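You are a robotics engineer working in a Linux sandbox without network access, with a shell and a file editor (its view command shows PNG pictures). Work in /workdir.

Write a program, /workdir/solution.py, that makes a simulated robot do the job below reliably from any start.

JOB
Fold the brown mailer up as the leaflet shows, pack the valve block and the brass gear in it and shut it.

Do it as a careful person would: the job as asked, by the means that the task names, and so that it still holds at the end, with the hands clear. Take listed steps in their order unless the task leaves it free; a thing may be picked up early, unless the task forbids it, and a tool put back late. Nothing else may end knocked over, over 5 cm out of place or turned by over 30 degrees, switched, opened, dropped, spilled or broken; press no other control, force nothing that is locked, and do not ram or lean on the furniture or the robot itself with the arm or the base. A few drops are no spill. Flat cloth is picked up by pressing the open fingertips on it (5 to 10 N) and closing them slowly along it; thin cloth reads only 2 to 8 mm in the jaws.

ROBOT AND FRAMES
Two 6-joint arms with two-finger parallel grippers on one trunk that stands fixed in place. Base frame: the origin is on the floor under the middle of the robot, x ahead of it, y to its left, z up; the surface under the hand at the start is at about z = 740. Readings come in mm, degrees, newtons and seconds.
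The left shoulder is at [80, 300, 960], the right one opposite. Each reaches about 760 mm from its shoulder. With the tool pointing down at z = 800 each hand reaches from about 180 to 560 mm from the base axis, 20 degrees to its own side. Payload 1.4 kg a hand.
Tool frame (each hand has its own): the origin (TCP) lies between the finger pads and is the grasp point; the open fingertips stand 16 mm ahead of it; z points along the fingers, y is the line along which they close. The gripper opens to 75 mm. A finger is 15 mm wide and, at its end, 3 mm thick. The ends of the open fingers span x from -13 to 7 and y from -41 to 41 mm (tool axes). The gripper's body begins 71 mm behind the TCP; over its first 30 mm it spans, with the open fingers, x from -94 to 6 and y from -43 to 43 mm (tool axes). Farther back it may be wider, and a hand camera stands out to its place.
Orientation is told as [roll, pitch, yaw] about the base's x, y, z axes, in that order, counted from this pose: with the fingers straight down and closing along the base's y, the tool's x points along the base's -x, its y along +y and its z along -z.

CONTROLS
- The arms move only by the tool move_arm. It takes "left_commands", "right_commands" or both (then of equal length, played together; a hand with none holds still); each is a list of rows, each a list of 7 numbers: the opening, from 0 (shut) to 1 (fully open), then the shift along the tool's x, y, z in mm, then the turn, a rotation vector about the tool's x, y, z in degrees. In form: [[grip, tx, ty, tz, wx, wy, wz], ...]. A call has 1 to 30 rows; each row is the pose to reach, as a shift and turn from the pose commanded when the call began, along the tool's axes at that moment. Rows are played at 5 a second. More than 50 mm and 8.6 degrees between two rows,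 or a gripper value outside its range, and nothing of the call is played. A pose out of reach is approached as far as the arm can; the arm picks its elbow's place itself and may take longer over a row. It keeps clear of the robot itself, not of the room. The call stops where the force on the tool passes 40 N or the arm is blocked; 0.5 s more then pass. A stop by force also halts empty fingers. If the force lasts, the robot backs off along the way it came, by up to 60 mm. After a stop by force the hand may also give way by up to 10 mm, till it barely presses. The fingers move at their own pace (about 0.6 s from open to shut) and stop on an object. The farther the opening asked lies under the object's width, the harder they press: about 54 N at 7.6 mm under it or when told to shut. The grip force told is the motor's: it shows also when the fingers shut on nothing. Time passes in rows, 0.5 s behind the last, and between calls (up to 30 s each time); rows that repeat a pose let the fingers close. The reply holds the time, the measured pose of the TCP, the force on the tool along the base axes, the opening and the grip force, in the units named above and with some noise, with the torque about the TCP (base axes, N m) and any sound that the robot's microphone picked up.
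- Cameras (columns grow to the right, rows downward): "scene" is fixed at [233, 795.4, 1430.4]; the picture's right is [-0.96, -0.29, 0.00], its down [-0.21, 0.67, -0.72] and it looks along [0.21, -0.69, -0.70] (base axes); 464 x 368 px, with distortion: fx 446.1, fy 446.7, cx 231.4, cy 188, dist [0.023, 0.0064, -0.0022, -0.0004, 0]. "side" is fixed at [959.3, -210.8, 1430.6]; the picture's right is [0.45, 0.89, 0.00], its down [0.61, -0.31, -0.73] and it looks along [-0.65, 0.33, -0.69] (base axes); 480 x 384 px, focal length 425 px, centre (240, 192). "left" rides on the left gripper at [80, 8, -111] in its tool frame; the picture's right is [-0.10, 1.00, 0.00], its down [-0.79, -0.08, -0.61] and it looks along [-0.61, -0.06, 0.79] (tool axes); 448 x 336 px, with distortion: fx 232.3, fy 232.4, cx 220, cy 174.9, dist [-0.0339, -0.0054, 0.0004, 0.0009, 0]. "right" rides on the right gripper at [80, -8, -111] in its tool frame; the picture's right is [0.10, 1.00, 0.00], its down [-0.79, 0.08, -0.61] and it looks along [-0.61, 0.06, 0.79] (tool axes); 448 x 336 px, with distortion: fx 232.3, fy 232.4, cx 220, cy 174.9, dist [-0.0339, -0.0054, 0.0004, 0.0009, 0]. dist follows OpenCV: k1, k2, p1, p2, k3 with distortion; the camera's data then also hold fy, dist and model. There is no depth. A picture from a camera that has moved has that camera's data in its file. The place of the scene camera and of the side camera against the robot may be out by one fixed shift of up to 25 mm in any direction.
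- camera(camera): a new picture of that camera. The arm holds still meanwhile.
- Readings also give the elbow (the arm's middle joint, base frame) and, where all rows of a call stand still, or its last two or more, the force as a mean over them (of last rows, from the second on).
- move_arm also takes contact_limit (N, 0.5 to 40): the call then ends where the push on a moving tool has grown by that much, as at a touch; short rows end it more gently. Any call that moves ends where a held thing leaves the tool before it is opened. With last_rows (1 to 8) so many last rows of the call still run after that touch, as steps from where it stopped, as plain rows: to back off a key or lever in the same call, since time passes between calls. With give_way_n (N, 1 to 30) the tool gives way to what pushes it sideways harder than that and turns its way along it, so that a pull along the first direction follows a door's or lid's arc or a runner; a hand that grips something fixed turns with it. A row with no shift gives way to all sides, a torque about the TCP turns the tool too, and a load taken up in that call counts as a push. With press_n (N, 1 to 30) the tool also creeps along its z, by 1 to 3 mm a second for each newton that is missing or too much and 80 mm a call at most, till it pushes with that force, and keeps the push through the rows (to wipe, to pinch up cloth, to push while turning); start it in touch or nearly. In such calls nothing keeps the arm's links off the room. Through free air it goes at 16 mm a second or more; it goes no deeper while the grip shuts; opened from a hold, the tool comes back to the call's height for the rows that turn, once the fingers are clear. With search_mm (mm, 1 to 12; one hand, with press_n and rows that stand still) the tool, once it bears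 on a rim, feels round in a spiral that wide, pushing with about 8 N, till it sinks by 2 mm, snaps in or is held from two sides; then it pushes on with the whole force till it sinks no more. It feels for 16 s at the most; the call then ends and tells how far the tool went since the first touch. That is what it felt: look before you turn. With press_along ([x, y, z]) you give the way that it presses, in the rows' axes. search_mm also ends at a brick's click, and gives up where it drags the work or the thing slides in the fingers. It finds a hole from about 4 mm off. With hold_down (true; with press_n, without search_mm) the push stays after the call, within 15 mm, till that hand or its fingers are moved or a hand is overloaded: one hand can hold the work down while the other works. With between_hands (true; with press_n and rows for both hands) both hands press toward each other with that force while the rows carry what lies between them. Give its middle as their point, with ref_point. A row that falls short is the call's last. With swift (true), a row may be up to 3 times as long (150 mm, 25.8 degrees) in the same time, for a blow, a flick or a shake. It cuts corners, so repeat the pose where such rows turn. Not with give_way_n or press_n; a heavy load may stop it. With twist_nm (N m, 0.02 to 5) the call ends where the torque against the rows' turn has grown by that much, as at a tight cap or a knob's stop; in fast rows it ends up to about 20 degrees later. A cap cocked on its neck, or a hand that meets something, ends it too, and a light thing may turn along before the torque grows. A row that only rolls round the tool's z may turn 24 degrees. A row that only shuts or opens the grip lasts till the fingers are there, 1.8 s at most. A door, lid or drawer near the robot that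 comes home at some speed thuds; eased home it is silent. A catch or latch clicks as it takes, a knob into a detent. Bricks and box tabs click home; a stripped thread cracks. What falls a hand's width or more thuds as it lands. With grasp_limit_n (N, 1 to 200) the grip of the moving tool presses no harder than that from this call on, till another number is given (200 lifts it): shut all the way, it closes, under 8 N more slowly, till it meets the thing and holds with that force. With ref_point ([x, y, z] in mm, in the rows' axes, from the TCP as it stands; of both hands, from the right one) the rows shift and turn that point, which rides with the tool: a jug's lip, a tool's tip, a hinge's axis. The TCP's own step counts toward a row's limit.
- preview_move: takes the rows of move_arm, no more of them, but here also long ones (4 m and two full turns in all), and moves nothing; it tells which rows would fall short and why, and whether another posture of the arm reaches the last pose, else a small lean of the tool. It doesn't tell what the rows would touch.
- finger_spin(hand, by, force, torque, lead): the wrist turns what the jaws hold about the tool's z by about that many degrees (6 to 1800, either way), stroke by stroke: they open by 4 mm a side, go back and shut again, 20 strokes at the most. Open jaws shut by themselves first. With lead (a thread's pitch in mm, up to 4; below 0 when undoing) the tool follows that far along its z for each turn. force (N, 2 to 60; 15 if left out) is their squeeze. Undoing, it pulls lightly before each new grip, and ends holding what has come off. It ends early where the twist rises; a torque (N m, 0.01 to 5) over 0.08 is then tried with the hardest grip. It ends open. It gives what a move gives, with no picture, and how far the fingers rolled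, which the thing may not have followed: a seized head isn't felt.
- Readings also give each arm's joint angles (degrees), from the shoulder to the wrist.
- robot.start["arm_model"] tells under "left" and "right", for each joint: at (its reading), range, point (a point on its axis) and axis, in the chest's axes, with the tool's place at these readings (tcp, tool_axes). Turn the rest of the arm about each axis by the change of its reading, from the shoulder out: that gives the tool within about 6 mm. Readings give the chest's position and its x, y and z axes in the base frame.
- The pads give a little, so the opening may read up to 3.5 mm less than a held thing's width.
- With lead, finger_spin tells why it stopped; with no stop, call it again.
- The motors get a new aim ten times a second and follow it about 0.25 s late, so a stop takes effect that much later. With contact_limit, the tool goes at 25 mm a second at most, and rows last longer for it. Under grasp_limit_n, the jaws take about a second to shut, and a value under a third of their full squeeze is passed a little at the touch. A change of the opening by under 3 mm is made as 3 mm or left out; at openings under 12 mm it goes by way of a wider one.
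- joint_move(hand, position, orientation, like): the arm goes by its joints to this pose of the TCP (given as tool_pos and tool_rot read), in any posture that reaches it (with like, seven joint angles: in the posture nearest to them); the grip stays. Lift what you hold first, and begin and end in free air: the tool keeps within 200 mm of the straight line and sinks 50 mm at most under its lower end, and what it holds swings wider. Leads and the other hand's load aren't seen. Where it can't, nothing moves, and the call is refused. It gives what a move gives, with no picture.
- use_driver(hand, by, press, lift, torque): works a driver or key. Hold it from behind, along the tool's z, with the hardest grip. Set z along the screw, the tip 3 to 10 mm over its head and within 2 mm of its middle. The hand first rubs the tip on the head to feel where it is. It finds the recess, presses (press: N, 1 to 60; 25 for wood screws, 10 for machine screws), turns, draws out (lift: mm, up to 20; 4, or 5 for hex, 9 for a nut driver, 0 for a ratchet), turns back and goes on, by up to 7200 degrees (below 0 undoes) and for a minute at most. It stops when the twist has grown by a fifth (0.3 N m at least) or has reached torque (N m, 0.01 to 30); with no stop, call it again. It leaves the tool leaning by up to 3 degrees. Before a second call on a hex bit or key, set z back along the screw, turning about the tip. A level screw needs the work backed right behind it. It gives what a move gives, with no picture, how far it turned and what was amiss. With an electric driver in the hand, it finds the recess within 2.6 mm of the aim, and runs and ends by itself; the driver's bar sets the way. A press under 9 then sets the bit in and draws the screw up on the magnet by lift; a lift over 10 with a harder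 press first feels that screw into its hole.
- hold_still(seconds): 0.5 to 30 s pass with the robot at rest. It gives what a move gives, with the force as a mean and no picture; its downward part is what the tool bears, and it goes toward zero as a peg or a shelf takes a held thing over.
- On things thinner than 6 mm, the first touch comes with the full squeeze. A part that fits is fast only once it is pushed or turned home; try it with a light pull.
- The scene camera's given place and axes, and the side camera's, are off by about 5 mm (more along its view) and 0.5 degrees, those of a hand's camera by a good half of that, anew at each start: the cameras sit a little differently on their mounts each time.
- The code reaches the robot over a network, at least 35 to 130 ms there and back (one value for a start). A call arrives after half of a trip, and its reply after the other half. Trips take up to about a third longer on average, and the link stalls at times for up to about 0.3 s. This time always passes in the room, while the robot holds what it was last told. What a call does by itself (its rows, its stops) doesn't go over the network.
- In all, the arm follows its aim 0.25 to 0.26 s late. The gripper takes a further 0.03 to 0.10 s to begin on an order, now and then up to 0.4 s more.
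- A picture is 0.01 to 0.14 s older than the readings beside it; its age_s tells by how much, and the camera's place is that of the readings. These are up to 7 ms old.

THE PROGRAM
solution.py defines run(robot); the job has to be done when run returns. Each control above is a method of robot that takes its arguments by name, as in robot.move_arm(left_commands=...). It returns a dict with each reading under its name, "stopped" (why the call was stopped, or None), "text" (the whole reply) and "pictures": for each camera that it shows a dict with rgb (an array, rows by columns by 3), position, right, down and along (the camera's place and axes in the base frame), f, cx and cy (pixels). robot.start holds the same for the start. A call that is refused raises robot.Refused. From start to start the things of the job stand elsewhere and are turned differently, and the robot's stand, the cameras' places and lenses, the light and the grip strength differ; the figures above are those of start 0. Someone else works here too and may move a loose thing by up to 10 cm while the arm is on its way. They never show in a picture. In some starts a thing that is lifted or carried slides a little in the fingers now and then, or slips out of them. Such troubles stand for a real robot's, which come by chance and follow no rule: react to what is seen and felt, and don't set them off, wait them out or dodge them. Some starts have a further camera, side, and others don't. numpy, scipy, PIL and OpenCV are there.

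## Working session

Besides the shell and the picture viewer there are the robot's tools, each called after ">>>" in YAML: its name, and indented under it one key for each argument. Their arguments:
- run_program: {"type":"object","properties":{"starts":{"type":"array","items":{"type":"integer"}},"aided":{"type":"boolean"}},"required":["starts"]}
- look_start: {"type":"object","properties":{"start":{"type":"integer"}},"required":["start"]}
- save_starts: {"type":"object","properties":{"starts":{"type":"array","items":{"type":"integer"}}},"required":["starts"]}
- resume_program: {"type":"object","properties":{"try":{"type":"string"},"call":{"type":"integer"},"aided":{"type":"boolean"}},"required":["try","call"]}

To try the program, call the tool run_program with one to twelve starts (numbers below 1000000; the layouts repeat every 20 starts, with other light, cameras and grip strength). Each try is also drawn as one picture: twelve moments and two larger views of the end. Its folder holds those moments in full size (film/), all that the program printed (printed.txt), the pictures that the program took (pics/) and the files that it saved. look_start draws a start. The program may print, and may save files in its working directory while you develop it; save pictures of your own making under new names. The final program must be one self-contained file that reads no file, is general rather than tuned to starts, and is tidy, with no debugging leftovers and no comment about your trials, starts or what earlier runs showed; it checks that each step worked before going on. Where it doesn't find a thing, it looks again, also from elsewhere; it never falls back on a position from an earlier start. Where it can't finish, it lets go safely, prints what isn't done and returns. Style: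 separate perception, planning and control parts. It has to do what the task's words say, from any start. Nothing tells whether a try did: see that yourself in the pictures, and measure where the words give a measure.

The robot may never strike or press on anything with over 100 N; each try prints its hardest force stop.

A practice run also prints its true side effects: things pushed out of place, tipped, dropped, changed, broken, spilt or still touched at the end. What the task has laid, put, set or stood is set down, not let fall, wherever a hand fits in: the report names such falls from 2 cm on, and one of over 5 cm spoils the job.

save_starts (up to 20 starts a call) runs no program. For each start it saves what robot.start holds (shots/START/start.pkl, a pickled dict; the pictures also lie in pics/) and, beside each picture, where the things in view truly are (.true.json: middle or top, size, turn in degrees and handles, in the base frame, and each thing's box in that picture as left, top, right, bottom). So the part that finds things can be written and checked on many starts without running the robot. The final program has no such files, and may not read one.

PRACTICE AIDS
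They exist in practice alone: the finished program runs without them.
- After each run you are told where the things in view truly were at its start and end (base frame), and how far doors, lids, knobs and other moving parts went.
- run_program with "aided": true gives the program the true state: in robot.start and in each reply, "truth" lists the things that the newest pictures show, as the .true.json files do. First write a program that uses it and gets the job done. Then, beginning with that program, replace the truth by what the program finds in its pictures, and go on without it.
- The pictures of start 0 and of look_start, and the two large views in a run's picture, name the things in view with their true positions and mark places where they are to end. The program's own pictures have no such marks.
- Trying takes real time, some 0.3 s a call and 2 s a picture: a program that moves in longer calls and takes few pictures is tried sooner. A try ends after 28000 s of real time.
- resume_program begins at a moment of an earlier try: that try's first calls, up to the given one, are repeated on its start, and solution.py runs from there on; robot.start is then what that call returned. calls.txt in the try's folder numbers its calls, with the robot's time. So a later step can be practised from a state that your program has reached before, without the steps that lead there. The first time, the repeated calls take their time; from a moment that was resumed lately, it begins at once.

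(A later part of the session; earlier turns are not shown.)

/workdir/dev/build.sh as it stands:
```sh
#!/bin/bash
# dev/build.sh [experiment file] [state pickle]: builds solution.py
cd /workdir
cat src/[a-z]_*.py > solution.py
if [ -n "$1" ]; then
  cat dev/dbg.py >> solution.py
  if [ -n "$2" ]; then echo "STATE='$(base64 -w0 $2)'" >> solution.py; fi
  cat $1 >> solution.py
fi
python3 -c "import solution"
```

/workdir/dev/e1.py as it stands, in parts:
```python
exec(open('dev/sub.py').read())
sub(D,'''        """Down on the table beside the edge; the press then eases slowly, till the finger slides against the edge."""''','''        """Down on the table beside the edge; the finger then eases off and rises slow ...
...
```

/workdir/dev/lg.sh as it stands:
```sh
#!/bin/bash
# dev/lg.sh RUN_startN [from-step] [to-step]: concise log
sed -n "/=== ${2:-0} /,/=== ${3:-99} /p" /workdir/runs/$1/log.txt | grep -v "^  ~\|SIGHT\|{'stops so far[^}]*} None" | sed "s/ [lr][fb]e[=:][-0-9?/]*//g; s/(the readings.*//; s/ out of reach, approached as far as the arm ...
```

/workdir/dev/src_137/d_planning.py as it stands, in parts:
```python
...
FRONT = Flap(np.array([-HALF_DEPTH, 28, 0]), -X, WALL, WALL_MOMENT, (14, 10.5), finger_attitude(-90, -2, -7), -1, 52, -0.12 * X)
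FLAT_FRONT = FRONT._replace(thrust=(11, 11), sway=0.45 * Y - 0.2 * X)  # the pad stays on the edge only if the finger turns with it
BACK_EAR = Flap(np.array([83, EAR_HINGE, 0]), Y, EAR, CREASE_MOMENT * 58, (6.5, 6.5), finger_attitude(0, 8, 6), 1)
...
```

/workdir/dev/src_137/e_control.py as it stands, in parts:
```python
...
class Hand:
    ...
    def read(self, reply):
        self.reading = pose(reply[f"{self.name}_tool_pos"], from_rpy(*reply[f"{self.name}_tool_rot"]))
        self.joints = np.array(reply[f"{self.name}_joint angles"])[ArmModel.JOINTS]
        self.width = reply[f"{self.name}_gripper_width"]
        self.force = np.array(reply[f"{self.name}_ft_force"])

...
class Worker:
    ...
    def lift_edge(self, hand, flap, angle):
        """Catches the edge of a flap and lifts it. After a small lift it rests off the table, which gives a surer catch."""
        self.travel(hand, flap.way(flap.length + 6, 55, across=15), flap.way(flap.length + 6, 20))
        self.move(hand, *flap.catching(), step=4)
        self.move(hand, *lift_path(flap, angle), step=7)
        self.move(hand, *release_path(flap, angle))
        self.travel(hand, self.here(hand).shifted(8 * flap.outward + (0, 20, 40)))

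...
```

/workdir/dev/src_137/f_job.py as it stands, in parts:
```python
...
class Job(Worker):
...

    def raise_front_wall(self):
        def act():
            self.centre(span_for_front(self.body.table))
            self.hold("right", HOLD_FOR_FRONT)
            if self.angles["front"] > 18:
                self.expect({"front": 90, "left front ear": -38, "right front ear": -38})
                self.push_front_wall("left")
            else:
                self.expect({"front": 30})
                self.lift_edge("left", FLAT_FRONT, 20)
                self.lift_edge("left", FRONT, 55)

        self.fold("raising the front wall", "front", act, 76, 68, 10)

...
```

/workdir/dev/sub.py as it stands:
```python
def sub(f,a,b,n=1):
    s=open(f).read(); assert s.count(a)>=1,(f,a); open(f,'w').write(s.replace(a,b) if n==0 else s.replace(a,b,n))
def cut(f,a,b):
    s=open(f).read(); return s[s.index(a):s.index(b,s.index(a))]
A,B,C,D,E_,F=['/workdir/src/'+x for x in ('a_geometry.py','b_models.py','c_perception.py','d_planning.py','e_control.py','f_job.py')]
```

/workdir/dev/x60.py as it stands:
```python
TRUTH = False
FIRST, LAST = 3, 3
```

```bash
cd /workdir && grep -n "def lift_path" -A32 src/d_planning.py; grep -n "def hand_parts" -B6 -A16 src/b_models.py
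```

```text
288:def lift_path(flap, angle):
289-    """From the caught edge up to an angle."""
290-    return [flap.on_edge(a) for a in np.linspace(0, angle, int(angle // 6) + 1)[1:]]
291-
292-
293-def sprung_back(angle):
294-    """Where a crease comes to rest after it was folded to an angle."""
295-    return 0.57 * (angle - 12)
296-
297-
298-def release_path(flap, angle):
299-    """Back down to where the flap rests, and off its edge."""
300-    rest = sprung_back(angle)
301-    back = [flap.on_edge(a, share) for a, share in zip(np.linspace(angle, rest, 4), (0.7, 0.5, 0.3, 0))]
302-    return back + [back[-1].shifted(10 * flap.outward + 3 * Z)]
303-
304-
305-def wall_moment(angle):
306-    """What it takes to hold a wall at an angle; near the floor its ears press on the side walls."""
307-    return np.interp(angle, (0, 13, 133, 146), (0, 1, 1, 2.5)) * WALL_MOMENT
308-
309-
310-def sweep(way_at, start, end, step=8):
311-    return [way_at(a) for a in np.linspace(start, end, int(abs(end - start) // step) + 2)]
312-
313-
314-def slack(path):
315-    return [way.pushing((0, 0, 0)) for way in path]
316-
317-
318-def behind_back_wall(angle, lever, v, gap):
319-    """A place outside the back wall, or the lid that goes on from it, and the push that holds the wall there."""
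320-    bend = min(angle, 13) * max(0, 1 - WALL / lever)
212-TIP = np.array([0.5, 0.0, 16.0])
213-PALM = np.array([6.0, 0.0, -58.7])
214-OPENING = 75.0
215-CAMERA_STICK = _cuboid((-20, 100), (-22, 22), (-138, -105))
216-
217-
218:def hand_parts(width):
219-    """Convex pieces of a hand in its tool frame."""
220-    parts = []
221-    for s in (1, -1):
222-        sections = [_cuboid((back, 6), (s * width / 2, s * (width / 2 + thick)), (z,)) for z, back, thick in FINGER]
223-        parts += [np.vstack(pair) for pair in zip(sections, sections[1:])]
224-    return parts + [_cuboid((-90, 6), (-30, 30), (-71, -61)), _cuboid((-94, 6), (-45, 45), (-101, -71)),
225-                    _cuboid((-73, -13), (-30, 30), (-200, -101))]
226-
227-
```

```bash
cd /workdir && sed -n 1,288p src/f_job.py
```

```text
# ======================================================================
# The job: each step is tried, looked at, and tried again if need be
# ======================================================================

ITEMS = (BLOCK, GEAR)


class Unfinished(Exception):
    """A step could not be done."""


class Job(Worker):

    def __init__(self, body):
        super().__init__(body)
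        self.expected, self.expected_frame = {}, None
        self.bent = set()  # creases that have been worked on
        self.views = []  # the newest pictures
        self.sights = {}  # name -> how that item was last seen
        self.brought = {}  # name -> the hand that last carried that item toward the box

    @property
    def angles(self):
        return self.mailer.angles

    # ---- looking

    def look_from(self, hands, posts):
        views = []
        for way in posts:
            self.post(hands, way, way)
            views += [self.body.look(hand) for hand in hands]
        self.rest(*hands)
        return views

    def survey(self):
        """Finds the flat blank, calibrates both arms against it and measures the table."""
        for _ in range(3):
            self.rest(*HANDS)
            views = self.look_from(HANDS, LOOKOUTS + SEARCH[:1])
            for hand in HANDS:
                views += self.look_from([hand], SURVEY)
            for hand in HANDS:
                self.body[hand].card_colour = card_colour([view for view in views if view.hand == hand])
            for view in views:
                view.balance(self.body[view.hand].card_colour)
            frame, fit = find_blank(views)
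            if fit < 0.3:
                continue
            sightings = [sighting for sighting in (Sighting(view, frame) for view in views) if sighting.good]
            if len(sightings) < 10:
                continue
            calibrations, frame, sightings = calibrate({hand: self.body[hand].calibration for hand in HANDS}, frame, sightings)
            if min(sum(s.view.hand == hand for s in sightings) for hand in HANDS) < 5:
                continue
            for hand in HANDS:
                self.body[hand].calibration = calibrations[hand]
            for view in views:
                view.pose = calibrations[view.hand].camera(view.joints, view.reported)
            self.body.table, self.mailer, self.views = Table(views, frame), Mailer(frame), views
            return
        raise Unfinished("the flat mailer was not found")

    def expect(self, angles):
        self.expected.update(angles)
        self.bent.update(angles)

    def see(self):
        """Looks at the mailer with the free hands; if it is not as expected, with both hands and from all round."""
        for widely, enough in ((False, 0.4), (True, 0.33), (True, 0.25)):
            with self.recovering("looking at the mailer"):
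                if widely:
                    self.free_hands()
                self.views = self.look_from(self.idle, LOOKOUTS + SEARCH if widely else LOOKOUTS)
                seen, agreement = self.recognise(widely)
                if agreement > enough:
                    self.mailer, self.expected, self.expected_frame = seen, {}, None
                    return
        raise Unfinished("the mailer was lost from sight")

    def recognise(self, widely):
        """The mailer as the newest pictures show it, and how well they agree with that."""
        tracker = Tracker(self.views)
        hoped = Mailer(self.mailer.frame if self.expected_frame is None else self.expected_frame, {**self.angles, **self.expected})
        guesses, loose = [hoped, self.mailer], list(self.expected)
        if not self.holds:
            guesses += [Mailer(guess.frame, guess.angles, True) for guess in guesses if 12 < guess.angles["back"] < 65]
        spread = {name: 6.0 if name in self.bent else 1.0 for name in CREASES}
        if widely:
            guesses = [tracker.fit(guesses + [tracker.relocated(hoped)], loose, spread)]
            loose = [name for name in CREASES if name in self.bent]
        seen = tracker.fit(guesses, loose, spread)
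        return seen, tracker.agreement(seen)

    # ---- trying

    @contextmanager
    def recovering(self, what):
        """A trouble ends what is being done; it is told, and the hands draw back."""
        try:
            yield
        except Trouble as trouble:
            print(f"{what}: {trouble}")
            self.back_off()

    def attempt(self, what, done, act, tries=3, passable=None):
        """Acts and looks till a step is done; when the tries are used up, a passable result will do."""
        for _ in range(tries):
            with self.recovering(what):
                if self.mailer.tipped:
                    self.hold("right", HOLD_TO_RIGHT)
                elif done():
                    return
                else:
                    act()
                self.rest(*self.idle)
            self.see()
        if not (passable or done)():
            raise Unfinished(what)

    def fold(self, what, crease, act, good, passable, tries=3):
        """Works on a crease till it rests beyond an angle."""
        self.attempt(what, lambda: self.angles[crease] > good, act, tries, lambda: self.angles[crease] > passable)

    # ---- items

    def best_sight(self, item, views):
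        """Shaded card has the colour of brass, so the folded mailer is left out of the pictures."""
        for view in views:
            view.hide(self.mailer.outlines().values() if self.bent else [], 2)
        return find_item(views, item, self.body.table)

    def search(self, item):
        """Where an item rests, roughly."""
        best = self.sights.get(item.name, Sight())
        for posts in ([], SEARCH[:2], SEARCH[2:] + LOOKOUTS):
            if best.fit < 0.7:
                self.views = self.look_from(HANDS, posts) if posts else self.views
                best = max(best, self.best_sight(item, self.views), key=lambda sight: sight.fit)
        if best.fit < 0.3:
            raise Trouble(f"the {item.name} was not found")
        self.sights[item.name] = best
        return best

    def first_reachable(self, options):
        return next((grasp for grasp in options if grasp.reachable(self.body[grasp.hand].model, self.body.table, self.mailer)), None)

    def approach(self, item):
        """Brings a hand over an item and looks at it from there; tells its stance and how to take it."""
        known = self.search(item)
        self.views, self.sights[item.name] = [], Sight()
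        hand, skip = "left" if known.frame[1, 3] > 0 else "right", 0
        for _ in range(5):
            grasp = self.first_reachable(grasps(hand, known.item, known.frame))
            if grasp is None:
                raise Trouble(f"the {item.name} is out of reach")
            hover = withdrawn(grasp._replace(tilt=grasp.tilt - 15 * skip).way(OPENING), HOVER)
            self.body.move(hand, hover, hover, **BRISK)
            seen = self.best_sight(item, [self.body.look(hand)])
            if seen.fit > 0.4:
                moved = inverse(known.frame) @ seen.frame
                turned = 0 if seen.item.round else wrap(yaw_of(moved), 180)
                alike = seen.item.height == known.item.height and np.linalg.norm(moved[:2, 3]) < 15 and abs(turned) < 8
                if alike and seen.fit > 0.68 and not skip:
                    return seen.item, grasp._replace(frame=on_table(*seen.frame[:2, 3], yaw_of(grasp.frame) + turned, TABLE))
                known = seen
            elif skip:
                break
            skip = int(seen.fit <= 0.4)
        raise Trouble(f"the {item.name} is not where it was")

    def reach_for(self, item):
        """Brings the open fingers down on either side of an item, making sure on the way that it is still there."""
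        stance, grasp = self.approach(item)
        if stance.standing:
            self.lay_down(stance, grasp)
            raise Trouble(f"the {item.name} stood on edge and had to be laid down first")
        hand, way = grasp.hand, grasp.way(min(item.width + 28, OPENING))
        for stage, pace in ((withdrawn(way, 35), dict(step=25)), (way, dict(step=6, contact_limit=18))):
            self.body.move(hand, stage, stage, **pace)
            seen = self.best_sight(item, [self.body.look(hand)])
            if seen.fit > 0.5 and np.linalg.norm((seen.frame - grasp.frame)[:2, 3]) > 8:
                raise Trouble(f"the {item.name} has been moved")
        if self.body[hand].lag[2] < -7:
            raise Trouble(f"a finger came down on the {item.name}")
        return grasp

    def set_aside(self, item, grasp, goal):
        frames = parking_places(grasp.hand, item, self.body.table, self.mailer.frame, goal)
        parking = self.first_reachable(grasp._replace(frame=frame) for frame in frames)
        if parking is None:
            raise Trouble(f"there is no room for the {item.name}")
        self.put_aside(item, grasp, parking)
        self.rest(grasp.hand)

    def make_room(self):
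        """Items that lie where the blank or the hands will pass are set aside."""
        surveyed, goal = self.views, on_table(np.mean(span_for_back(self.body.table)), 0, 0, TABLE)
        for item in ITEMS:
            self.views = surveyed
            for _ in range(8):
                with self.recovering(f"setting the {item.name} aside"):
                    if out_of_the_way(item, self.search(item).frame, self.mailer.frame, goal):
                        break
                    self.set_aside(item, self.reach_for(item), goal)
                self.views = []
            else:
                raise Unfinished(f"the {item.name} could not be set aside")

    def look_into_box(self, hand):
        self.centre()
        self.travel(hand, *OVER_BOX, OVER_BOX[-1])
        view = self.body.look(hand)
        self.travel(hand, OVER_BOX[0])
        self.rest(hand)
        return view

    def crowded_side(self, item):
        """The side of the box that an item rests close to, if any; one that is not seen may stand against the wall where it was lost."""
        try:
            aside = apply(inverse(self.mailer.frame), self.search(item).frame[:3, 3])[1]
        except Trouble:
            return self.brought.get(item.name)
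        return None if abs(aside) > HALF_WIDTH + item.radius + 45 else "left" if aside > 0 else "right"

    def pack(self, item):
        """An item that rests close to the box, or can only be taken awkwardly, is first set aside."""
        def act():
            self.centre()
            crowded = self.crowded_side(item)
            if crowded:
                self.slide_box(OTHER[crowded], self.mailer.frame @ pose(-75 * SIDE[crowded] * Y))
                self.free_hands()
            grasp = self.reach_for(item)
            if grasp.tilt == PACKING_TILT and not grasp.lean and not crowded:
                self.brought[item.name] = grasp.hand
                self.put_in(item, grasp)
            else:
                self.set_aside(item, grasp, self.mailer.frame)
                self.brought.pop(item.name, None)

        def done():
            hands = sorted(HANDS, key=lambda hand: -SIDE[hand] * item.spot[1])
            shares = (share_in_box(self.look_into_box(hand), item, self.mailer.frame) for hand in hands)
            return item.name in self.brought and any(share > 0.2 for share in shares)

        self.attempt(f"packing the {item.name}", done, act, 8)

    # ---- folding

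    def centre(self, span=WORK_SPAN):
        """Slides the mailer in front of the robot, squared to it; not for a trifle if it is held or its lid is in the way."""
        def within(leeway):
            frame = self.mailer.frame
            off = np.abs([frame[0, 3] - np.mean(span), frame[1, 3], yaw_of(frame)])
            return (off < leeway * np.array([np.ptp(span) / 2, 15, 2.5])).all()

        def act():
            self.free_hands()
            yaw = yaw_of(self.mailer.frame)
            self.expected_frame = on_table(np.mean(span), 0, yaw - np.clip(yaw, -45, 45), TABLE)
            if self.angles["front"] > 65:
                self.slide_box("left", self.expected_frame)
            else:
                self.slide_blank(self.expected_frame)

        def done():
            return within(3 if self.angles["lid"] > 15 else 2 if self.holds else 1)

        self.attempt("sliding the mailer into reach", done, act, 7, lambda: within(2))

    def start_back_wall(self):
        """Raises the back wall, with the lid on it, far enough that a finger can get under the lid."""
        def act():
            self.centre(span_for_back(self.body.table))
            self.hold("right", HOLD_FOR_BACK)
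            if self.angles["back"] > 15:
                self.expect({"back": 40, "lid": 0})
                self.push_lid("left", 90)
            elif self.angles["left back ear"] > 20:
                self.expect({"back": 22, "left back ear": min(self.angles["left back ear"], 60)})
                self.lift_by_ear("left")
            else:
                self.expect({"left back ear": 27})
                self.lift_edge("left", BACK_EAR, 58)

        self.fold("raising the back wall", "back", act, 35, 28, 10)
```

```bash
cd /workdir && sed -n 332,640p src/f_job.py
```

```text
    def lock_side(self, hand):
        """The left side is rolled while the right hand holds the back wall up; the left side then serves to hold the box."""
        parts = [f"{hand} {part}" for part in SIDE_PARTS]
        sprung = {**dict.fromkeys(parts, 50), "back": max(self.angles["back"], 55)}
        locked = dict.fromkeys(sprung, 90)

        def rolled():
            outer, rim, inner = (self.angles[part] for part in parts)
            return outer > 80 and rim + inner > 150

        def lift():
            if hand == "left":
                self.hold("right", HOLD_ASIDE)
            self.expect(dict(zip(parts, (10, 10))))
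            self.lift_edge(hand, SIDE_WALL, 15)
            self.lift_edge(hand, SIDE_WALL, 48)

        def roll():
            if hand == "left":
                self.free_hands()
                self.hold_back_wall("right")
            self.roll_side(hand)

        def act():
            self.centre()
            if hand == "right":
                self.hold_side("left")
            if self.mailer.height(f"{hand} inner") < 22:
                return lift()
            self.expect(sprung)
            if rolled():
                self.travel(hand, on_rim(34, 70), on_rim(34, 6))
            else:
                roll()
            self.mailer = self.mailer.folded(locked)
            for _ in range(3):
                self.seat_side(hand)
                if self.body.clicked:
                    self.expect(locked)
                    break
            self.travel(hand, on_rim(24, 70))
            self.free_hands()

        self.body.clicked = False
        self.attempt(f"locking the {hand} side", lambda: rolled() and self.body.clicked, act, 6, rolled)
        fixed = parts + [f"{hand} {wall} ear" for wall in ("back", "front")]
        self.mailer, self.bent = self.mailer.folded(dict.fromkeys(fixed, 90)), self.bent - set(fixed)

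    def fold_wing_in(self, hand):
        def act():
            self.centre()
            self.free_hands()
            self.hold_front_wall(OTHER[hand])
            self.expect({f"{hand} wing": 90})
            self.fold_wing(hand)
            self.rest(hand)
            self.free_hands()

        self.fold(f"folding the {hand} wing", f"{hand} wing", act, 80, 72, 4)

    def shut(self):
        def act():
            self.centre()
            if self.angles["lid"] > 15:
                self.expect({"lid": 90, "tuck": 88})
                self.shut_lid("left")
            elif self.angles["tuck"] > 42:
                self.expect({"lid": 26, "tuck": 82})
                self.crease_lid("left")
            else:
                self.expect({"lid": 0, "tuck": 55})
                self.bend_tuck("left")

        self.fold("shutting the lid", "lid", act, 84, 84, 8)

    def steps(self):
        """What has to be done, in its order."""
        return [("finding the mailer", self.survey),
                ("making room", self.make_room),
                ("back wall", self.start_back_wall),
                ("front wall", self.raise_front_wall),
                ("back wall upright", self.finish_back_wall),
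                ("left ears", lambda: self.fold_ears("left")),
                ("right ears", lambda: self.fold_ears("right")),
                ("front wall upright", self.square_front_wall),
                ("left side", lambda: self.lock_side("left")),
                ("right side", lambda: self.lock_side("right")),
                ("gear", lambda: self.pack(GEAR)),
                ("valve block", lambda: self.pack(BLOCK)),
                ("left wing", lambda: self.fold_wing_in("left")),
                ("right wing", lambda: self.fold_wing_in("right")),
                ("lid", self.shut)]


def run(robot):
    job = Job(Body(robot))
    steps = job.steps()
    try:
        while steps:
            steps[0][1]()
            with job.recovering("letting go"):
                job.free_hands()
            steps.pop(0)
    except (Unfinished, Trouble) as trouble:
        print(f"Stopped at: {trouble}. Not done: {', '.join(name for name, _ in steps)}.")
        try:
            job.back_off()
        except Trouble as further:
            print(f"The hands could not be drawn back: {further}")
```

```bash
cd /workdir && head -30 src/a_geometry.py && python3 - <<'E'
exec(open('dev/sub.py').read())
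sub(D,"sway=0.45 * Y - 0.2 * X)","sway=0.42 * Y - 0.35 * X)")
E
dev/build.sh dev/x60.py runs/137_start108/s3.pkl; cat dev/dbg.py | head -150
```

```text
"""Fold a roll-end mailer, pack a valve block and a brass gear in it and shut it."""
import re
from contextlib import contextmanager, suppress
from itertools import product
from typing import NamedTuple

import cv2
import numpy as np
from scipy.optimize import least_squares, minimize
from scipy.spatial.transform import Rotation

# ======================================================================
# Geometry: poses are 4 x 4 matrices; lengths are in mm, angles in degrees
# ======================================================================

HANDS = ("left", "right")
SIDE = {"left": 1, "right": -1}
OTHER = {"left": "right", "right": "left"}
X, Y, Z = np.eye(3)
POINTING_DOWN = np.diag([-1.0, 1.0, -1.0])


def cos(a):
    return np.cos(np.radians(a))


def sin(a):
    return np.sin(np.radians(a))




# ---------------------------------------------------------------- development helpers
import pickle, base64, time, traceback, builtins, io, sys, types
np.set_printoptions(precision=1, suppress=True, linewidth=200)
ArmModel.DRAG = np.array([0.6, 1.6, 1.3, 0.22, 0.22, 0.08])
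def push(self, point):
    """The force with which a point of the tool pushes; the joints with least friction count most."""
    tool, points, axes = self.model.chain(self.joints)
    borne = np.cross(axes, (tool[:3, 3] - points) / 1000) @ self.force + axes @ self.torque
    levers = np.cross(axes, (apply(tool, point) - points) / 1000)
    return -np.linalg.lstsq(levers / ArmModel.DRAG[:, None], borne / ArmModel.DRAG, rcond=None)[0]

_read = Hand.read
def _read_more(self, reply):
    _read(self, reply); self.squeeze, self.torque = reply[f"{self.name}_gripper_force"], np.array(reply[f"{self.name}_ft_torque"])
Hand.read = _read_more
def wait(self, seconds=0.5):
    self._take_in(self.robot.hold_still(seconds=seconds))

Hand.push, Body.wait, Hand.adrift, Body.clicked, Mailer.tipped = push, wait, False, False, False
AB = {'front wall': 'front', 'back wall': 'back', 'lid': 'lid', 'tuck flap': 'tuck'}
for _h in HANDS:
    AB.update({f'{_h} front ear': f'{_h} front ear', f'{_h} back ear': f'{_h} back ear', f'{_h} outer wall': f'{_h} outer',
               f'{_h} wall top': f'{_h} rim', f'{_h} inner wall': f'{_h} inner', f'{_h} lid wing': f'{_h} wing'})
def short(n): return ''.join(x[0] for x in n.split()) if ' ' in n else n[0].upper()
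TEXT, CASES, ITEMLOG = [], [], []
TRUTH, FIRST, LAST, STATES = False, 0, 99, {}
def log(*a): TEXT.append(' '.join(map(str, a)))
def print(*a): builtins.print(' '.join(map(str, a))[:700 if 'Trace' in str(a) or 'Error' in str(a) else 90]); log('PRINT', *a)
def site(k=1):
    st = [f'{f.name}:{f.lineno}' for f in traceback.extract_stack() if f.name not in ('move', 'travel', '<module>', 'call', 'diff', '_play', '_traced', 'follow', 'run', 'site', 'post', 'carry', '<listcomp>', '<genexpr>', '<lambda>')]
    return '>'.join(st[-k:])
class Spy:
    seen = None; body = None
    def diff(s, name, r):
        f = s.fine(); now = dict(x=f[0, 3], y=f[1, 3], yaw=yaw_of(f), tilt=s.T['brown mailer']['tilt'], **{short(k): v for k, v in s.angles().items()})
        for k in ('valve block', 'brass gear', 'leaflet'):
            if k in s.T: now.update({short(k) + a: v for a, v in zip('xyz', s.T[k].get('centre', ()))})
        if s.seen is None: s.seen = now
        ch = {k: v for k, v in now.items() if abs(v - s.seen.get(k, 0)) > (1.5 if k in ('x', 'y', 'yaw') else 2.5)}
        F = [np.linalg.norm(r[f'{h}_ft_force']) for h in HANDS]
        if ch or max(F) > 15:
            log(f'  ~{s.n} {site()} F={F[0]:.0f},{F[1]:.0f} w={r["left_gripper_width"]:.0f},{r["right_gripper_width"]:.0f}', ' '.join(f'{k}={v:.0f}' for k, v in ch.items())); s.seen = {**s.seen, **ch}
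    def __init__(s, robot, n=0):
        s.r = robot; s.start = robot.start; s.Refused = robot.Refused; s.n = n; s.T = {}; s.fresh = set(); s.last = dict(robot.start); s.take(robot.start)
    def take(s, r):
        s.last.update(r)
        for t in r.get('truth', []): s.T[t['name'].replace('brown mailer ', '')] = t
        if 'truth' in r: s.fresh = {AB.get(t['name'].replace('brown mailer ', '')) for t in r['truth']}
    def __getattr__(s, name):
        def call(**kw):
            r = getattr(s.r, name)(**kw); s.n += 1; s.take(r)
            extra = {k: v for k, v in r.items() if not k.startswith(('left_', 'right_', 'chest', 'truth', 'pict', 'text', 'time', 'stopped', 'taken', 'stops so far', 'left joints', 'right joints'))}
            if extra or r.get('stopped'): log(f'  #{s.n} EXTRA {site(2)}', str(extra)[:200], r.get('stopped'))
            if 'brown mailer' in s.T and 'left_ft_force' in r: s.diff(name, r)
            return r
        return call
    def frame(s):
        m = s.T['brown mailer']; return on_table(*m['centre'][:2], m['yaw'] + 90, TABLE)
    def fine(s):
        A, B = [(0, 0)], [s.T['brown mailer']['centre'][:2]]
        for k, p in (('front wall', (-56.5, 0)), ('back wall', (56.5, 0)), ('left outer wall', (0, 98.2)), ('right outer wall', (0, -98.2))):
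            if k in s.T and np.linalg.norm(apply(s.frame(), (*p, 0))[:2] - s.T[k]['pivot'][:2]) < 4: A.append(p); B.append(s.T[k]['pivot'][:2])
        if len(A) < 3: return s.frame()
        a, b = np.array(A) @ (1, 1j), np.array(B) @ (1, 1j); r = ((b - b.mean()) * (a - a.mean()).conj()).sum(); r /= abs(r); c = b.mean() - r * a.mean()
        return on_table(c.real, c.imag, np.degrees(np.angle(r)), TABLE)
    def boxed(s): return s.angles().get('right inner', 0) > 80 and s.angles().get('right outer', 0) > 85
    def angles(s): return {v: s.T[k]['now'] for k, v in AB.items() if k in s.T}
    def state(s):
        m = s.T.get('brown mailer')
        if not m: return ''
        f = s.fine()
        return f"{f[0,3]:.1f} {f[1,3]:.1f} y{yaw_of(f):.1f} t{m['tilt']} " + ' '.join(f"{short(k)}={v:.0f}{'' if k in s.fresh else '?'}" for k, v in s.angles().items() if abs(v) >= 1.5 and not (s.boxed() and k not in ('lid', 'tuck') and 87 < v < 92.5))
def sh(job, h, tag=''):
    body, frame = job.body, job.mailer.frame; H = body[h]; tip = H.aim.point; I = inverse(frame); r = lambda v: ' '.join(f'{x:.1f}' for x in v)
    log(f"#{body.robot.n} {tag} {h[0]} tip={r(apply(I @ H.pose, tip))} err={r(apply(I @ H.pose, tip) - apply(I @ H.aim.pose, tip))} P={r(H.push(tip) @ frame[:3, :3])} |F|={np.linalg.norm(H.force):.0f} w={H.width:.0f}/{H.squeeze:.0f} | {body.robot.state()}")
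def _module():
    m = types.ModuleType('sol'); m.__dict__.update(globals()); sys.modules['sol'] = m
    for v in list(globals().values()):
        if isinstance(v, (type, types.FunctionType)) and v.__module__ == __name__: v.__module__ = 'sol'
def save(name, job):
    _module(); spy, views = job.body.robot, job.views; job.body.robot, job.views = None, []
    pickle.dump(dict(job=job, n=spy.n, T=spy.T, time=spy.last['time']), open(f'{name}.pkl', 'wb')); job.body.robot, job.views = spy, views
def restore(robot):
    class U(pickle.Unpickler):
        def find_class(s, m, n): return globals()[n] if m == 'sol' else super().find_class(m, n)
    d = U(io.BytesIO(base64.b64decode(STATE))).load(); spy = Spy(robot, d['n']); spy.T = {**d['T'], **spy.T}; job = d['job']; job.body.robot = spy
    for H in job.body.hands.values(): H.read(robot.start)
    if not hasattr(job, 'sights'): job.sights = {i.name: Sight(1, i, job.items[i.name]) for i in ITEMS if i.name in job.items}
    if isinstance(job.brought, set): job.brought = dict.fromkeys(job.brought, 'right')
    known = [v for v in globals().values() if isinstance(v, Hold)]
    job.holds = {h: (next((k for k in known if np.allclose(k.way.pose, by.way.pose)), by) if isinstance(by, Hold) else by, w) for h, (by, w) in job.holds.items()}
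    return job
_png = lambda a: cv2.imencode('.png', a)[1]
_init = View.__init__
def _view_init(view, picture, *a):
    _init(view, picture, *a); view.picture = {k: v for k, v in picture.items() if k != 'rgb'}
View.__init__ = _view_init
def packed(job, view):
    return dict(hand=view.hand, joints=view.joints, pose=view.pose, hidden=_png(view.hidden), picture={**view.picture, 'rgb': _png(view.rgb)}, colour=job.body[view.hand].card_colour)
def truth(job):
    spy = job.body.robot; spy.camera(camera='scene'); job.body.wait()
    return Mailer(spy.fine(), spy.angles())
_recognise = Job.recognise
_fit, FITS = Tracker.fit, []
def _kept_fit(tracker, *a): FITS.append(a); return _fit(tracker, *a)
Tracker.fit = _kept_fit
def _logged(job, widely):
    t = time.process_time(); seen, agreement = _recognise(job, widely); t = time.process_time() - t
    guesses, loose, spread = FITS[0]; FITS.clear()
    true, spy = truth(job), job.body.robot
    off = ' '.join(f'{short(k)}:{seen.angles[k]:.0f}/{true.angles[k]:.0f}' for k in CREASES if abs(seen.angles[k] - true.angles[k]) > 4)
    log(f'#{spy.n} t={spy.last["time"]:.0f} SEE{len(CASES)}', spy.state(), '| err', motion_vector(inverse(true.frame) @ seen.frame)[[0, 1, 5]], off, f"a={agreement:.2f} {t:.0f}s", "TIPPED" * seen.tipped)
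    CASES.append(dict(n=spy.n, step=job.step, views=[packed(job, v) for v in job.views], guesses=[(g.frame, g.angles) for g in guesses], loose=loose, spread=spread,
                      frame=true.frame, angles=true.angles, tilt=spy.T['brown mailer']['tilt'], items={k: spy.T.get(k) for k in ('valve block', 'brass gear')}, table=vars(job.body.table)))
    return (true, 1.0) if TRUTH else (seen, agreement)
Job.recognise = _logged
_sight = Job.best_sight
def _logged_sight(job, item, views):
    sight = _sight(job, item, views); frame, fit = sight.frame, sight.fit; spy = job.body.robot; t = spy.T.get(item.name)
    log(f'#{spy.n} SIGHT {site(2).split('>')[0]} {item.name} views={len(views)} fit={fit:.2f}', sight.item and sight.item.height, None if frame is None else np.r_[frame[:2, 3], yaw_of(frame)], t and (t['centre'], t['yaw']))
    if len(views) == 1: ITEMLOG.append(dict(n=spy.n, item=item.name, view=packed(job, views[0]), true=t, table=vars(job.body.table)))
    return sight
Job.best_sight = _logged_sight
_peek = Job.look_into_box
def _logged_peek(job, hand):
    view = _peek(job, hand); spy = job.body.robot; job.body.wait(); log(f'#{spy.n} PEEK', hand, *[f'{i.name} {share_in_box(view, i, job.mailer.frame):.2f} {apply(inverse(spy.fine()), spy.T[i.name]["centre"])}' for i in ITEMS])
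    ITEMLOG.append(dict(n=spy.n, item='box', view=packed(job, view), true={k: spy.T.get(k) for k in ('valve block', 'brass gear')}, frame=spy.fine(), angles=spy.angles(), table=vars(job.body.table)))
    return view
Job.look_into_box = _logged_peek
TRACE, JOB = [], []
_play0 = Body._play
def _traced(body, rows, **o):
    aims = rows[-1]
    try: _play0(body, rows, **o)
    finally:
        frame = JOB[0].mailer.frame if JOB and JOB[0].mailer else np.eye(4); I = inverse(frame); r = lambda v: ','.join(f'{x:.0f}' for x in v); q = lambda v: ','.join(f'{x:.1f}' for x in v)
        TRACE.append(f'{body.robot.n} {site()} ' + ' | '.join(f"{h[0]} at={r(apply(I @ w.pose, w.point))} err={q(apply(I @ body[h].pose, w.point) - apply(I @ w.pose, w.point))} ff={r(w.force @ frame[:3, :3])} P={r(body[h].push(w.point) @ frame[:3, :3])} F={np.linalg.norm(body[h].force):.0f} w={body[h].width:.0f}" for h, w in aims.items()))
        if TEXT and TEXT[-1].startswith(f'  ~{body.robot.n} '): TRACE[-1] += ' >> ' + ' '.join(TEXT[-1].split()[4:])
Body._play = _traced
def go(job, first, last):
    JOB[:] = [job]
    spy = job.body.robot
    for k, (name, step) in list(enumerate(job.steps()))[first:last + 1]:
        job.step = k
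        if k: save(f's{k}', job)
        log(f'=== {k} {name} call {spy.n} t={spy.last["time"]:.0f}'); step(); job.free_hands()
        if k == 0:
            true = truth(job); log('survey err', motion_vector(inverse(true.frame) @ job.mailer.frame)[[0, 1, 5]], job.body.table.near, job.body.table.far, job.body.table.sides)
```

>>> resume_program:
  try: "137_start108"
  call: 171
  aided: true

```text
start 108: the program ran to its end; ended at 397 s after 60 calls; force stops 0; side effects: none; picture: runs/138_start108/film.png
truly, at the start (base frame, mm): brown mailer middle [285.0, 58.0, 741.0], turned -87.0 degrees; valve block middle [407.0, 328.0, 748.0], turned -51.0 degrees; brown mailer inside top [289.0, 58.0, 743.0], turned -87.0 degrees; brass gear middle [493.0, -237.0, 748.0], turned -172.0 degrees; brown mailer left back ear middle [365.0, 183.0, 741.0], turned to 0.0 degrees (shut 90.0, open 0.0); brown mailer left lid wing middle [453.0, 178.0, 741.0], turned to 0.0 degrees (shut 90.0, open 0.0); brown mailer left outer wall middle [278.0, 188.0, 741.0], turned to -0.0 degrees (shut 90.0, open 0.0); brown mailer left wall top middle [276.0, 222.0, 741.0], turned to 0.0 degrees (shut 90.0, open 0.0); brown mailer right outer wall middle [293.0, -72.0, 741.0], turned to -0.0 degrees (shut 90.0, open 0.0); brown mailer right wall top middle [295.0, -107.0, 741.0], turned to 0.0 degrees (shut 90.0, open 0.0); brown mailer left inner wall middle [274.0, 257.0, 741.0], turned to 0.0 degrees (shut 90.0, open 0.0); brown mailer right inner wall middle [297.0, -141.0, 741.0], turned to 0.0 degrees (shut 90.0, open 0.0); brown mailer right front ear middle [206.0, -67.0, 741.0], turned to -0.0 degrees (shut 90.0, open 0.0); brown mailer back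 wall middle [373.0, 63.0, 741.0], turned to -0.0 degrees (shut 90.0, open 0.0); brown mailer lid middle [459.0, 68.0, 741.0], turned to -0.0 degrees (shut 90.0, open 0.0); brown mailer right back ear middle [379.0, -57.0, 741.0], turned to 0.0 degrees (shut 90.0, open 0.0)
truly, at the end (base frame, mm): brown mailer middle [361.0, 0.0, 742.0], turned -91.0 degrees; valve block middle [429.0, 395.0, 748.0], turned 0.0 degrees; brown mailer inside top [365.0, 0.0, 743.0], turned -91.0 degrees; brass gear middle [423.0, -394.0, 748.0], turned 173.0 degrees; brown mailer right inner wall middle [358.0, -199.0, 742.0], turned to 0.6 degrees (shut 90.0, open 0.0); brown mailer left inner wall middle [364.0, 199.0, 742.0], turned to 0.1 degrees (shut 90.0, open 0.0); brown mailer right wall top middle [358.0, -165.0, 742.0], turned to 0.7 degrees (shut 90.0, open 0.0); brown mailer left wall top middle [363.0, 165.0, 742.0], turned to 0.2 degrees (shut 90.0, open 0.0); brown mailer right front ear middle [288.0, -115.0, 771.0], turned to -33.0 degrees (shut 90.0, open 0.0); brown mailer left front ear middle [292.0, 117.0, 771.0], turned to -33.0 degrees (shut 90.0, open 0.0); brown mailer right outer wall middle [359.0, -130.0, 742.0], turned to 0.0 degrees (shut 90.0, open 0.0); brown mailer left outer wall middle [363.0, 130.0, 742.0], turned to 0.0 degrees (shut 90.0, open 0.0); brown mailer left back ear middle [437.0, 116.0, 768.0], turned to 27.8 degrees (shut 90.0, open 0.0); brown mailer right back ear middle [440.0, -121.0, 759.0], turned to 0.0 degrees (shut 90.0, open 0.0); brown mailer right lid wing middle [513.0, -113.0, 809.0], turned to 0.0 degrees (shut 90.0, open 0.0); brown mailer left lid wing middle [516.0, 108.0, 809.0], turned to 0.0 degrees (shut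 90.0, open 0.0)
truly, parts that move: brown mailer left back ear turns from 90 (shut) to 0 (open) degrees: 0 at the start, 0 to 60.2 on the way, 27.8 at the end; brown mailer left lid wing turns from 90 (shut) to 0 (open) degrees: 0 at the start, 0 to 0 on the way, 0 at the end; brown mailer left outer wall turns from 90 (shut) to 0 (open) degrees: -0 at the start, -0 to 0.5 on the way, 0 at the end; brown mailer left wall top turns from 90 (shut) to 0 (open) degrees: 0 at the start, 0 to 0.2 on the way, 0.2 at the end; brown mailer right outer wall turns from 90 (shut) to 0 (open) degrees: -0 at the start, -0 to 1.1 on the way, 0 at the end; brown mailer right wall top turns from 90 (shut) to 0 (open) degrees: 0 at the start, 0 to 0.7 on the way, 0.7 at the end; brown mailer left inner wall turns from 90 (shut) to 0 (open) degrees: 0 at the start, 0 to 0.1 on the way, 0.1 at the end; brown mailer right inner wall turns from 90 (shut) to 0 (open) degrees: 0 at the start, 0 to 0.6 on the way, 0.6 at the end
360.6 0.0 y-0.9 t0 F=88? B=35? lfe=-33 lbe=28 rfe=-33
```

```bash
cd /workdir && dev/lg.sh 138_start108 3 4; python3 - <<'E'
exec(open('dev/sub.py').read())
sub(A,"from itertools import product","from itertools import cycle, product")
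sub(F,'''    def raise_front_wall(self):
        def act():
''','''    def raise_front_wall(self):
        """A small lift and a large one take turns, so that a trouble in the small one doesn't bar the large one."""
        lifts = cycle(((FLAT_FRONT, 20), (FRONT, 55)))

        def act():
''')
sub(F,'''                self.lift_edge("left", FLAT_FRONT, 20)
                self.lift_edge("left", FRONT, 55)
''','''                for flap, angle in lifts:
                    self.lift_edge("left", flap, angle)
                    if flap is FRONT:
                        break
''')
E
dev/build.sh dev/x60.py runs/126_start80/s3.pkl; grep "^=== 3" runs/126_start80/log.txt runs/126_start88/log.txt
```

```text
=== 3 front wall call 171 t=283
#185 t=308 SEE0 361.0 -1.0 y-0.6 t0 B=40? | err [-1.7  0.3 -0.5] B:33/40 0.53 1s 
#207 t=357 SEE1 360.6 -0.4 y-0.8 t0 F=33 B=35 | err [-1.   1.7 -0.1] F:37/33 0.57 1s 
#226 t=390 SEE2 360.6 0.0 y-0.9 t0 F=88 B=35 | err [-0.1  1.8  0.1] L:-7/-0 0.59 3s 
=== 4 END call 229 t=396
runs/126_start80/log.txt:=== 3 front wall call 122 t=227
runs/126_start88/log.txt:=== 3 front wall call 167 t=290
```

>>> resume_program:
  try: "126_start80"
  call: 122
  aided: true

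```text
start 80: the program ran to its end; ended at 341 s after 59 calls; force stops 0; side effects: none; picture: runs/139_start80/film.png
truly, at the start (base frame, mm): brown mailer middle [344.0, 93.0, 741.0], turned -69.0 degrees; valve block middle [412.0, 461.0, 748.0], turned -143.0 degrees; brown mailer inside top [348.0, 95.0, 743.0], turned -69.0 degrees; brass gear middle [374.0, -187.0, 748.0], turned -106.0 degrees; brown mailer left wall top middle [285.0, 247.0, 741.0], turned to 0.0 degrees (shut 90.0, open 0.0); brown mailer left inner wall middle [273.0, 279.0, 741.0], turned to 0.0 degrees (shut 90.0, open 0.0); brown mailer left outer wall middle [297.0, 215.0, 741.0], turned to -0.0 degrees (shut 90.0, open 0.0); brown mailer left back ear middle [382.0, 236.0, 741.0], turned to 0.0 degrees (shut 90.0, open 0.0); brown mailer right front ear middle [306.0, -50.0, 741.0], turned to -0.0 degrees (shut 90.0, open 0.0); brown mailer left front ear middle [220.0, 174.0, 741.0], turned to -0.0 degrees (shut 90.0, open 0.0); brown mailer front wall middle [262.0, 62.0, 741.0], turned to 0.0 degrees (shut 90.0, open 0.0); brown mailer right outer wall middle [391.0, -28.0, 741.0], turned to -0.0 degrees (shut 90.0, open 0.0); brown mailer right wall top middle [403.0, -61.0, 741.0], turned to 0.0 degrees (shut 90.0, open 0.0); brown mailer left lid wing middle [468.0, 259.0, 741.0], turned to 0.0 degrees (shut 90.0, open 0.0); brown mailer right inner wall middle [416.0, -93.0, 741.0], turned to 0.0 degrees (shut 90.0, open 0.0); brown mailer back wall middle [426.0, 125.0, 741.0], turned to -0.0 degrees (shut 90.0, open 0.0)
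truly, at the end (base frame, mm): brown mailer middle [366.0, 0.0, 742.0], turned -90.0 degrees; valve block middle [412.0, 461.0, 748.0], turned -143.0 degrees; brown mailer inside top [370.0, 0.0, 743.0], turned -90.0 degrees; brass gear middle [424.0, -394.0, 748.0], turned -135.0 degrees; brown mailer left inner wall middle [366.0, 199.0, 742.0], turned to 0.5 degrees (shut 90.0, open 0.0); brown mailer right inner wall middle [367.0, -199.0, 742.0], turned to 0.3 degrees (shut 90.0, open 0.0); brown mailer left wall top middle [366.0, 165.0, 742.0], turned to 0.6 degrees (shut 90.0, open 0.0); brown mailer right wall top middle [367.0, -165.0, 742.0], turned to 0.4 degrees (shut 90.0, open 0.0); brown mailer right front ear middle [296.0, -116.0, 771.0], turned to -32.6 degrees (shut 90.0, open 0.0); brown mailer left front ear middle [295.0, 116.0, 771.0], turned to -32.6 degrees (shut 90.0, open 0.0); brown mailer left outer wall middle [366.0, 130.0, 742.0], turned to 0.0 degrees (shut 90.0, open 0.0); brown mailer right outer wall middle [367.0, -130.0, 742.0], turned to 0.0 degrees (shut 90.0, open 0.0); brown mailer left back ear middle [438.0, 117.0, 770.0], turned to 29.5 degrees (shut 90.0, open 0.0); brown mailer right back ear middle [447.0, -120.0, 760.0], turned to 0.1 degrees (shut 90.0, open 0.0); brown mailer left lid wing middle [515.0, 111.0, 815.0], turned to 0.0 degrees (shut 90.0, open 0.0); brown mailer right lid wing middle [516.0, -110.0, 815.0], turned to 0.0 degrees (shut 90.0, open 0.0)
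truly, parts that move: brown mailer left wall top turns from 90 (shut) to 0 (open) degrees: 0 at the start, 0 to 0.6 on the way, 0.6 at the end; brown mailer left inner wall turns from 90 (shut) to 0 (open) degrees: 0 at the start, 0 to 0.5 on the way, 0.5 at the end; brown mailer left outer wall turns from 90 (shut) to 0 (open) degrees: -0 at the start, -0 to 0.4 on the way, 0 at the end; brown mailer left back ear turns from 90 (shut) to 0 (open) degrees: 0 at the start, 0 to 29.6 on the way, 29.5 at the end; brown mailer right front ear turns from 90 (shut) to 0 (open) degrees: -0 at the start, -67.6 to 0.1 on the way, -32.6 at the end; brown mailer left front ear turns from 90 (shut) to 0 (open) degrees: -0 at the start, -67.6 to -0 on the way, -32.6 at the end; brown mailer front wall turns from 90 (shut) to 0 (open) degrees: 0 at the start, 0 to 158.3 on the way, 88.4 at the end; brown mailer right outer wall turns from 90 (shut) to 0 (open) degrees: -0 at the start, -0 to 0.8 on the way, 0 at the end
366.2 0.0 y0.0 t0 F=88? B=38? lfe=-33 lbe=30 rfe=-33
```

```bash
cd /workdir && dev/lg.sh 139_start80 3 4; dev/build.sh dev/x60.py runs/126_start88/s3.pkl
```

```text
=== 3 front wall call 122 t=227
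#135 t=250 SEE0 367.3 -1.3 y0.3 t0 B=40? | err [-0.5 -0.3  0.1]  0.61 1s 
#157 t=300 SEE1 366.6 -0.8 y0.2 t0 F=36 B=38 | err [-1.1  0.8  0. ] L:-4/0 0.59 1s 
#176 t=335 SEE2 366.4 -0.4 y0.3 t0 F=88 B=38 | err [-1.7  0.8 -0.4] L:-7/0 0.70 4s 
=== 4 END call 179 t=340
```

>>> resume_program:
  try: "126_start88"
  call: 167
  aided: true

```text
start 88: the program ran to its end; ended at 406 s after 60 calls; force stops 0; side effects: none; picture: runs/140_start88/film.png
truly, at the start (base frame, mm): brown mailer middle [285.0, 58.0, 741.0], turned -87.0 degrees; valve block middle [407.0, 328.0, 748.0], turned -51.0 degrees; brown mailer inside top [289.0, 58.0, 743.0], turned -87.0 degrees; brass gear middle [493.0, -237.0, 748.0], turned -172.0 degrees; brown mailer left back ear middle [365.0, 183.0, 741.0], turned to 0.0 degrees (shut 90.0, open 0.0); brown mailer left wall top middle [276.0, 222.0, 741.0], turned to 0.0 degrees (shut 90.0, open 0.0); brown mailer left outer wall middle [278.0, 188.0, 741.0], turned to -0.0 degrees (shut 90.0, open 0.0); brown mailer left inner wall middle [274.0, 257.0, 741.0], turned to 0.0 degrees (shut 90.0, open 0.0); brown mailer left lid wing middle [453.0, 178.0, 741.0], turned to 0.0 degrees (shut 90.0, open 0.0); brown mailer left front ear middle [192.0, 173.0, 741.0], turned to -0.0 degrees (shut 90.0, open 0.0); brown mailer back wall middle [373.0, 63.0, 741.0], turned to -0.0 degrees (shut 90.0, open 0.0); brown mailer lid middle [459.0, 68.0, 741.0], turned to -0.0 degrees (shut 90.0, open 0.0); brown mailer front wall middle [198.0, 53.0, 741.0], turned to 0.0 degrees (shut 90.0, open 0.0); brown mailer tuck flap middle [542.0, 73.0, 741.0], turned to -0.0 degrees (shut 90.0, open 0.0); brown mailer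 right back ear middle [379.0, -57.0, 741.0], turned to 0.0 degrees (shut 90.0, open 0.0); brown mailer right lid wing middle [466.0, -42.0, 741.0], turned to 0.0 degrees (shut 90.0, open 0.0)
truly, at the end (base frame, mm): brown mailer middle [360.0, 2.0, 742.0], turned -90.0 degrees; valve block middle [431.0, 395.0, 748.0], turned 0.0 degrees; brown mailer inside top [364.0, 2.0, 743.0], turned -90.0 degrees; brass gear middle [426.0, -394.0, 748.0], turned 174.0 degrees; brown mailer left inner wall middle [360.0, 201.0, 742.0], turned to 0.6 degrees (shut 90.0, open 0.0); brown mailer right inner wall middle [359.0, -198.0, 742.0], turned to 0.4 degrees (shut 90.0, open 0.0); brown mailer left wall top middle [360.0, 166.0, 742.0], turned to 0.7 degrees (shut 90.0, open 0.0); brown mailer right wall top middle [360.0, -163.0, 742.0], turned to 0.5 degrees (shut 90.0, open 0.0); brown mailer left front ear middle [289.0, 118.0, 771.0], turned to -31.9 degrees (shut 90.0, open 0.0); brown mailer right front ear middle [289.0, -115.0, 771.0], turned to -31.9 degrees (shut 90.0, open 0.0); brown mailer left outer wall middle [360.0, 132.0, 742.0], turned to 0.0 degrees (shut 90.0, open 0.0); brown mailer right outer wall middle [360.0, -128.0, 742.0], turned to 0.0 degrees (shut 90.0, open 0.0); brown mailer left back ear middle [435.0, 118.0, 768.0], turned to 28.1 degrees (shut 90.0, open 0.0); brown mailer right back ear middle [441.0, -119.0, 759.0], turned to 0.0 degrees (shut 90.0, open 0.0); brown mailer left lid wing middle [514.0, 112.0, 808.0], turned to 0.0 degrees (shut 90.0, open 0.0); brown mailer right lid wing middle [514.0, -109.0, 808.0], turned to 0.0 degrees (shut 90.0, open 0.0)
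truly, parts that move: brown mailer left back ear turns from 90 (shut) to 0 (open) degrees: 0 at the start, 0 to 28.5 on the way, 28.1 at the end; brown mailer left wall top turns from 90 (shut) to 0 (open) degrees: 0 at the start, 0 to 0.7 on the way, 0.7 at the end; brown mailer left outer wall turns from 90 (shut) to 0 (open) degrees: -0 at the start, -0 to 0.5 on the way, 0 at the end; brown mailer left inner wall turns from 90 (shut) to 0 (open) degrees: 0 at the start, 0 to 0.6 on the way, 0.6 at the end; brown mailer left lid wing turns from 90 (shut) to 0 (open) degrees: 0 at the start, 0 to 0 on the way, 0 at the end; brown mailer left front ear turns from 90 (shut) to 0 (open) degrees: -0 at the start, -66.3 to -0 on the way, -31.9 at the end; brown mailer back wall turns from 90 (shut) to 0 (open) degrees: -0 at the start, -0 to 34.4 on the way, 34.4 at the end; brown mailer lid turns from 90 (shut) to 0 (open) degrees: -0 at the start, -0.4 to -0 on the way, -0.4 at the end
359.8 1.6 y-0.1 t0 F=88? B=34? lfe=-32 lbe=28 rfe=-32
```

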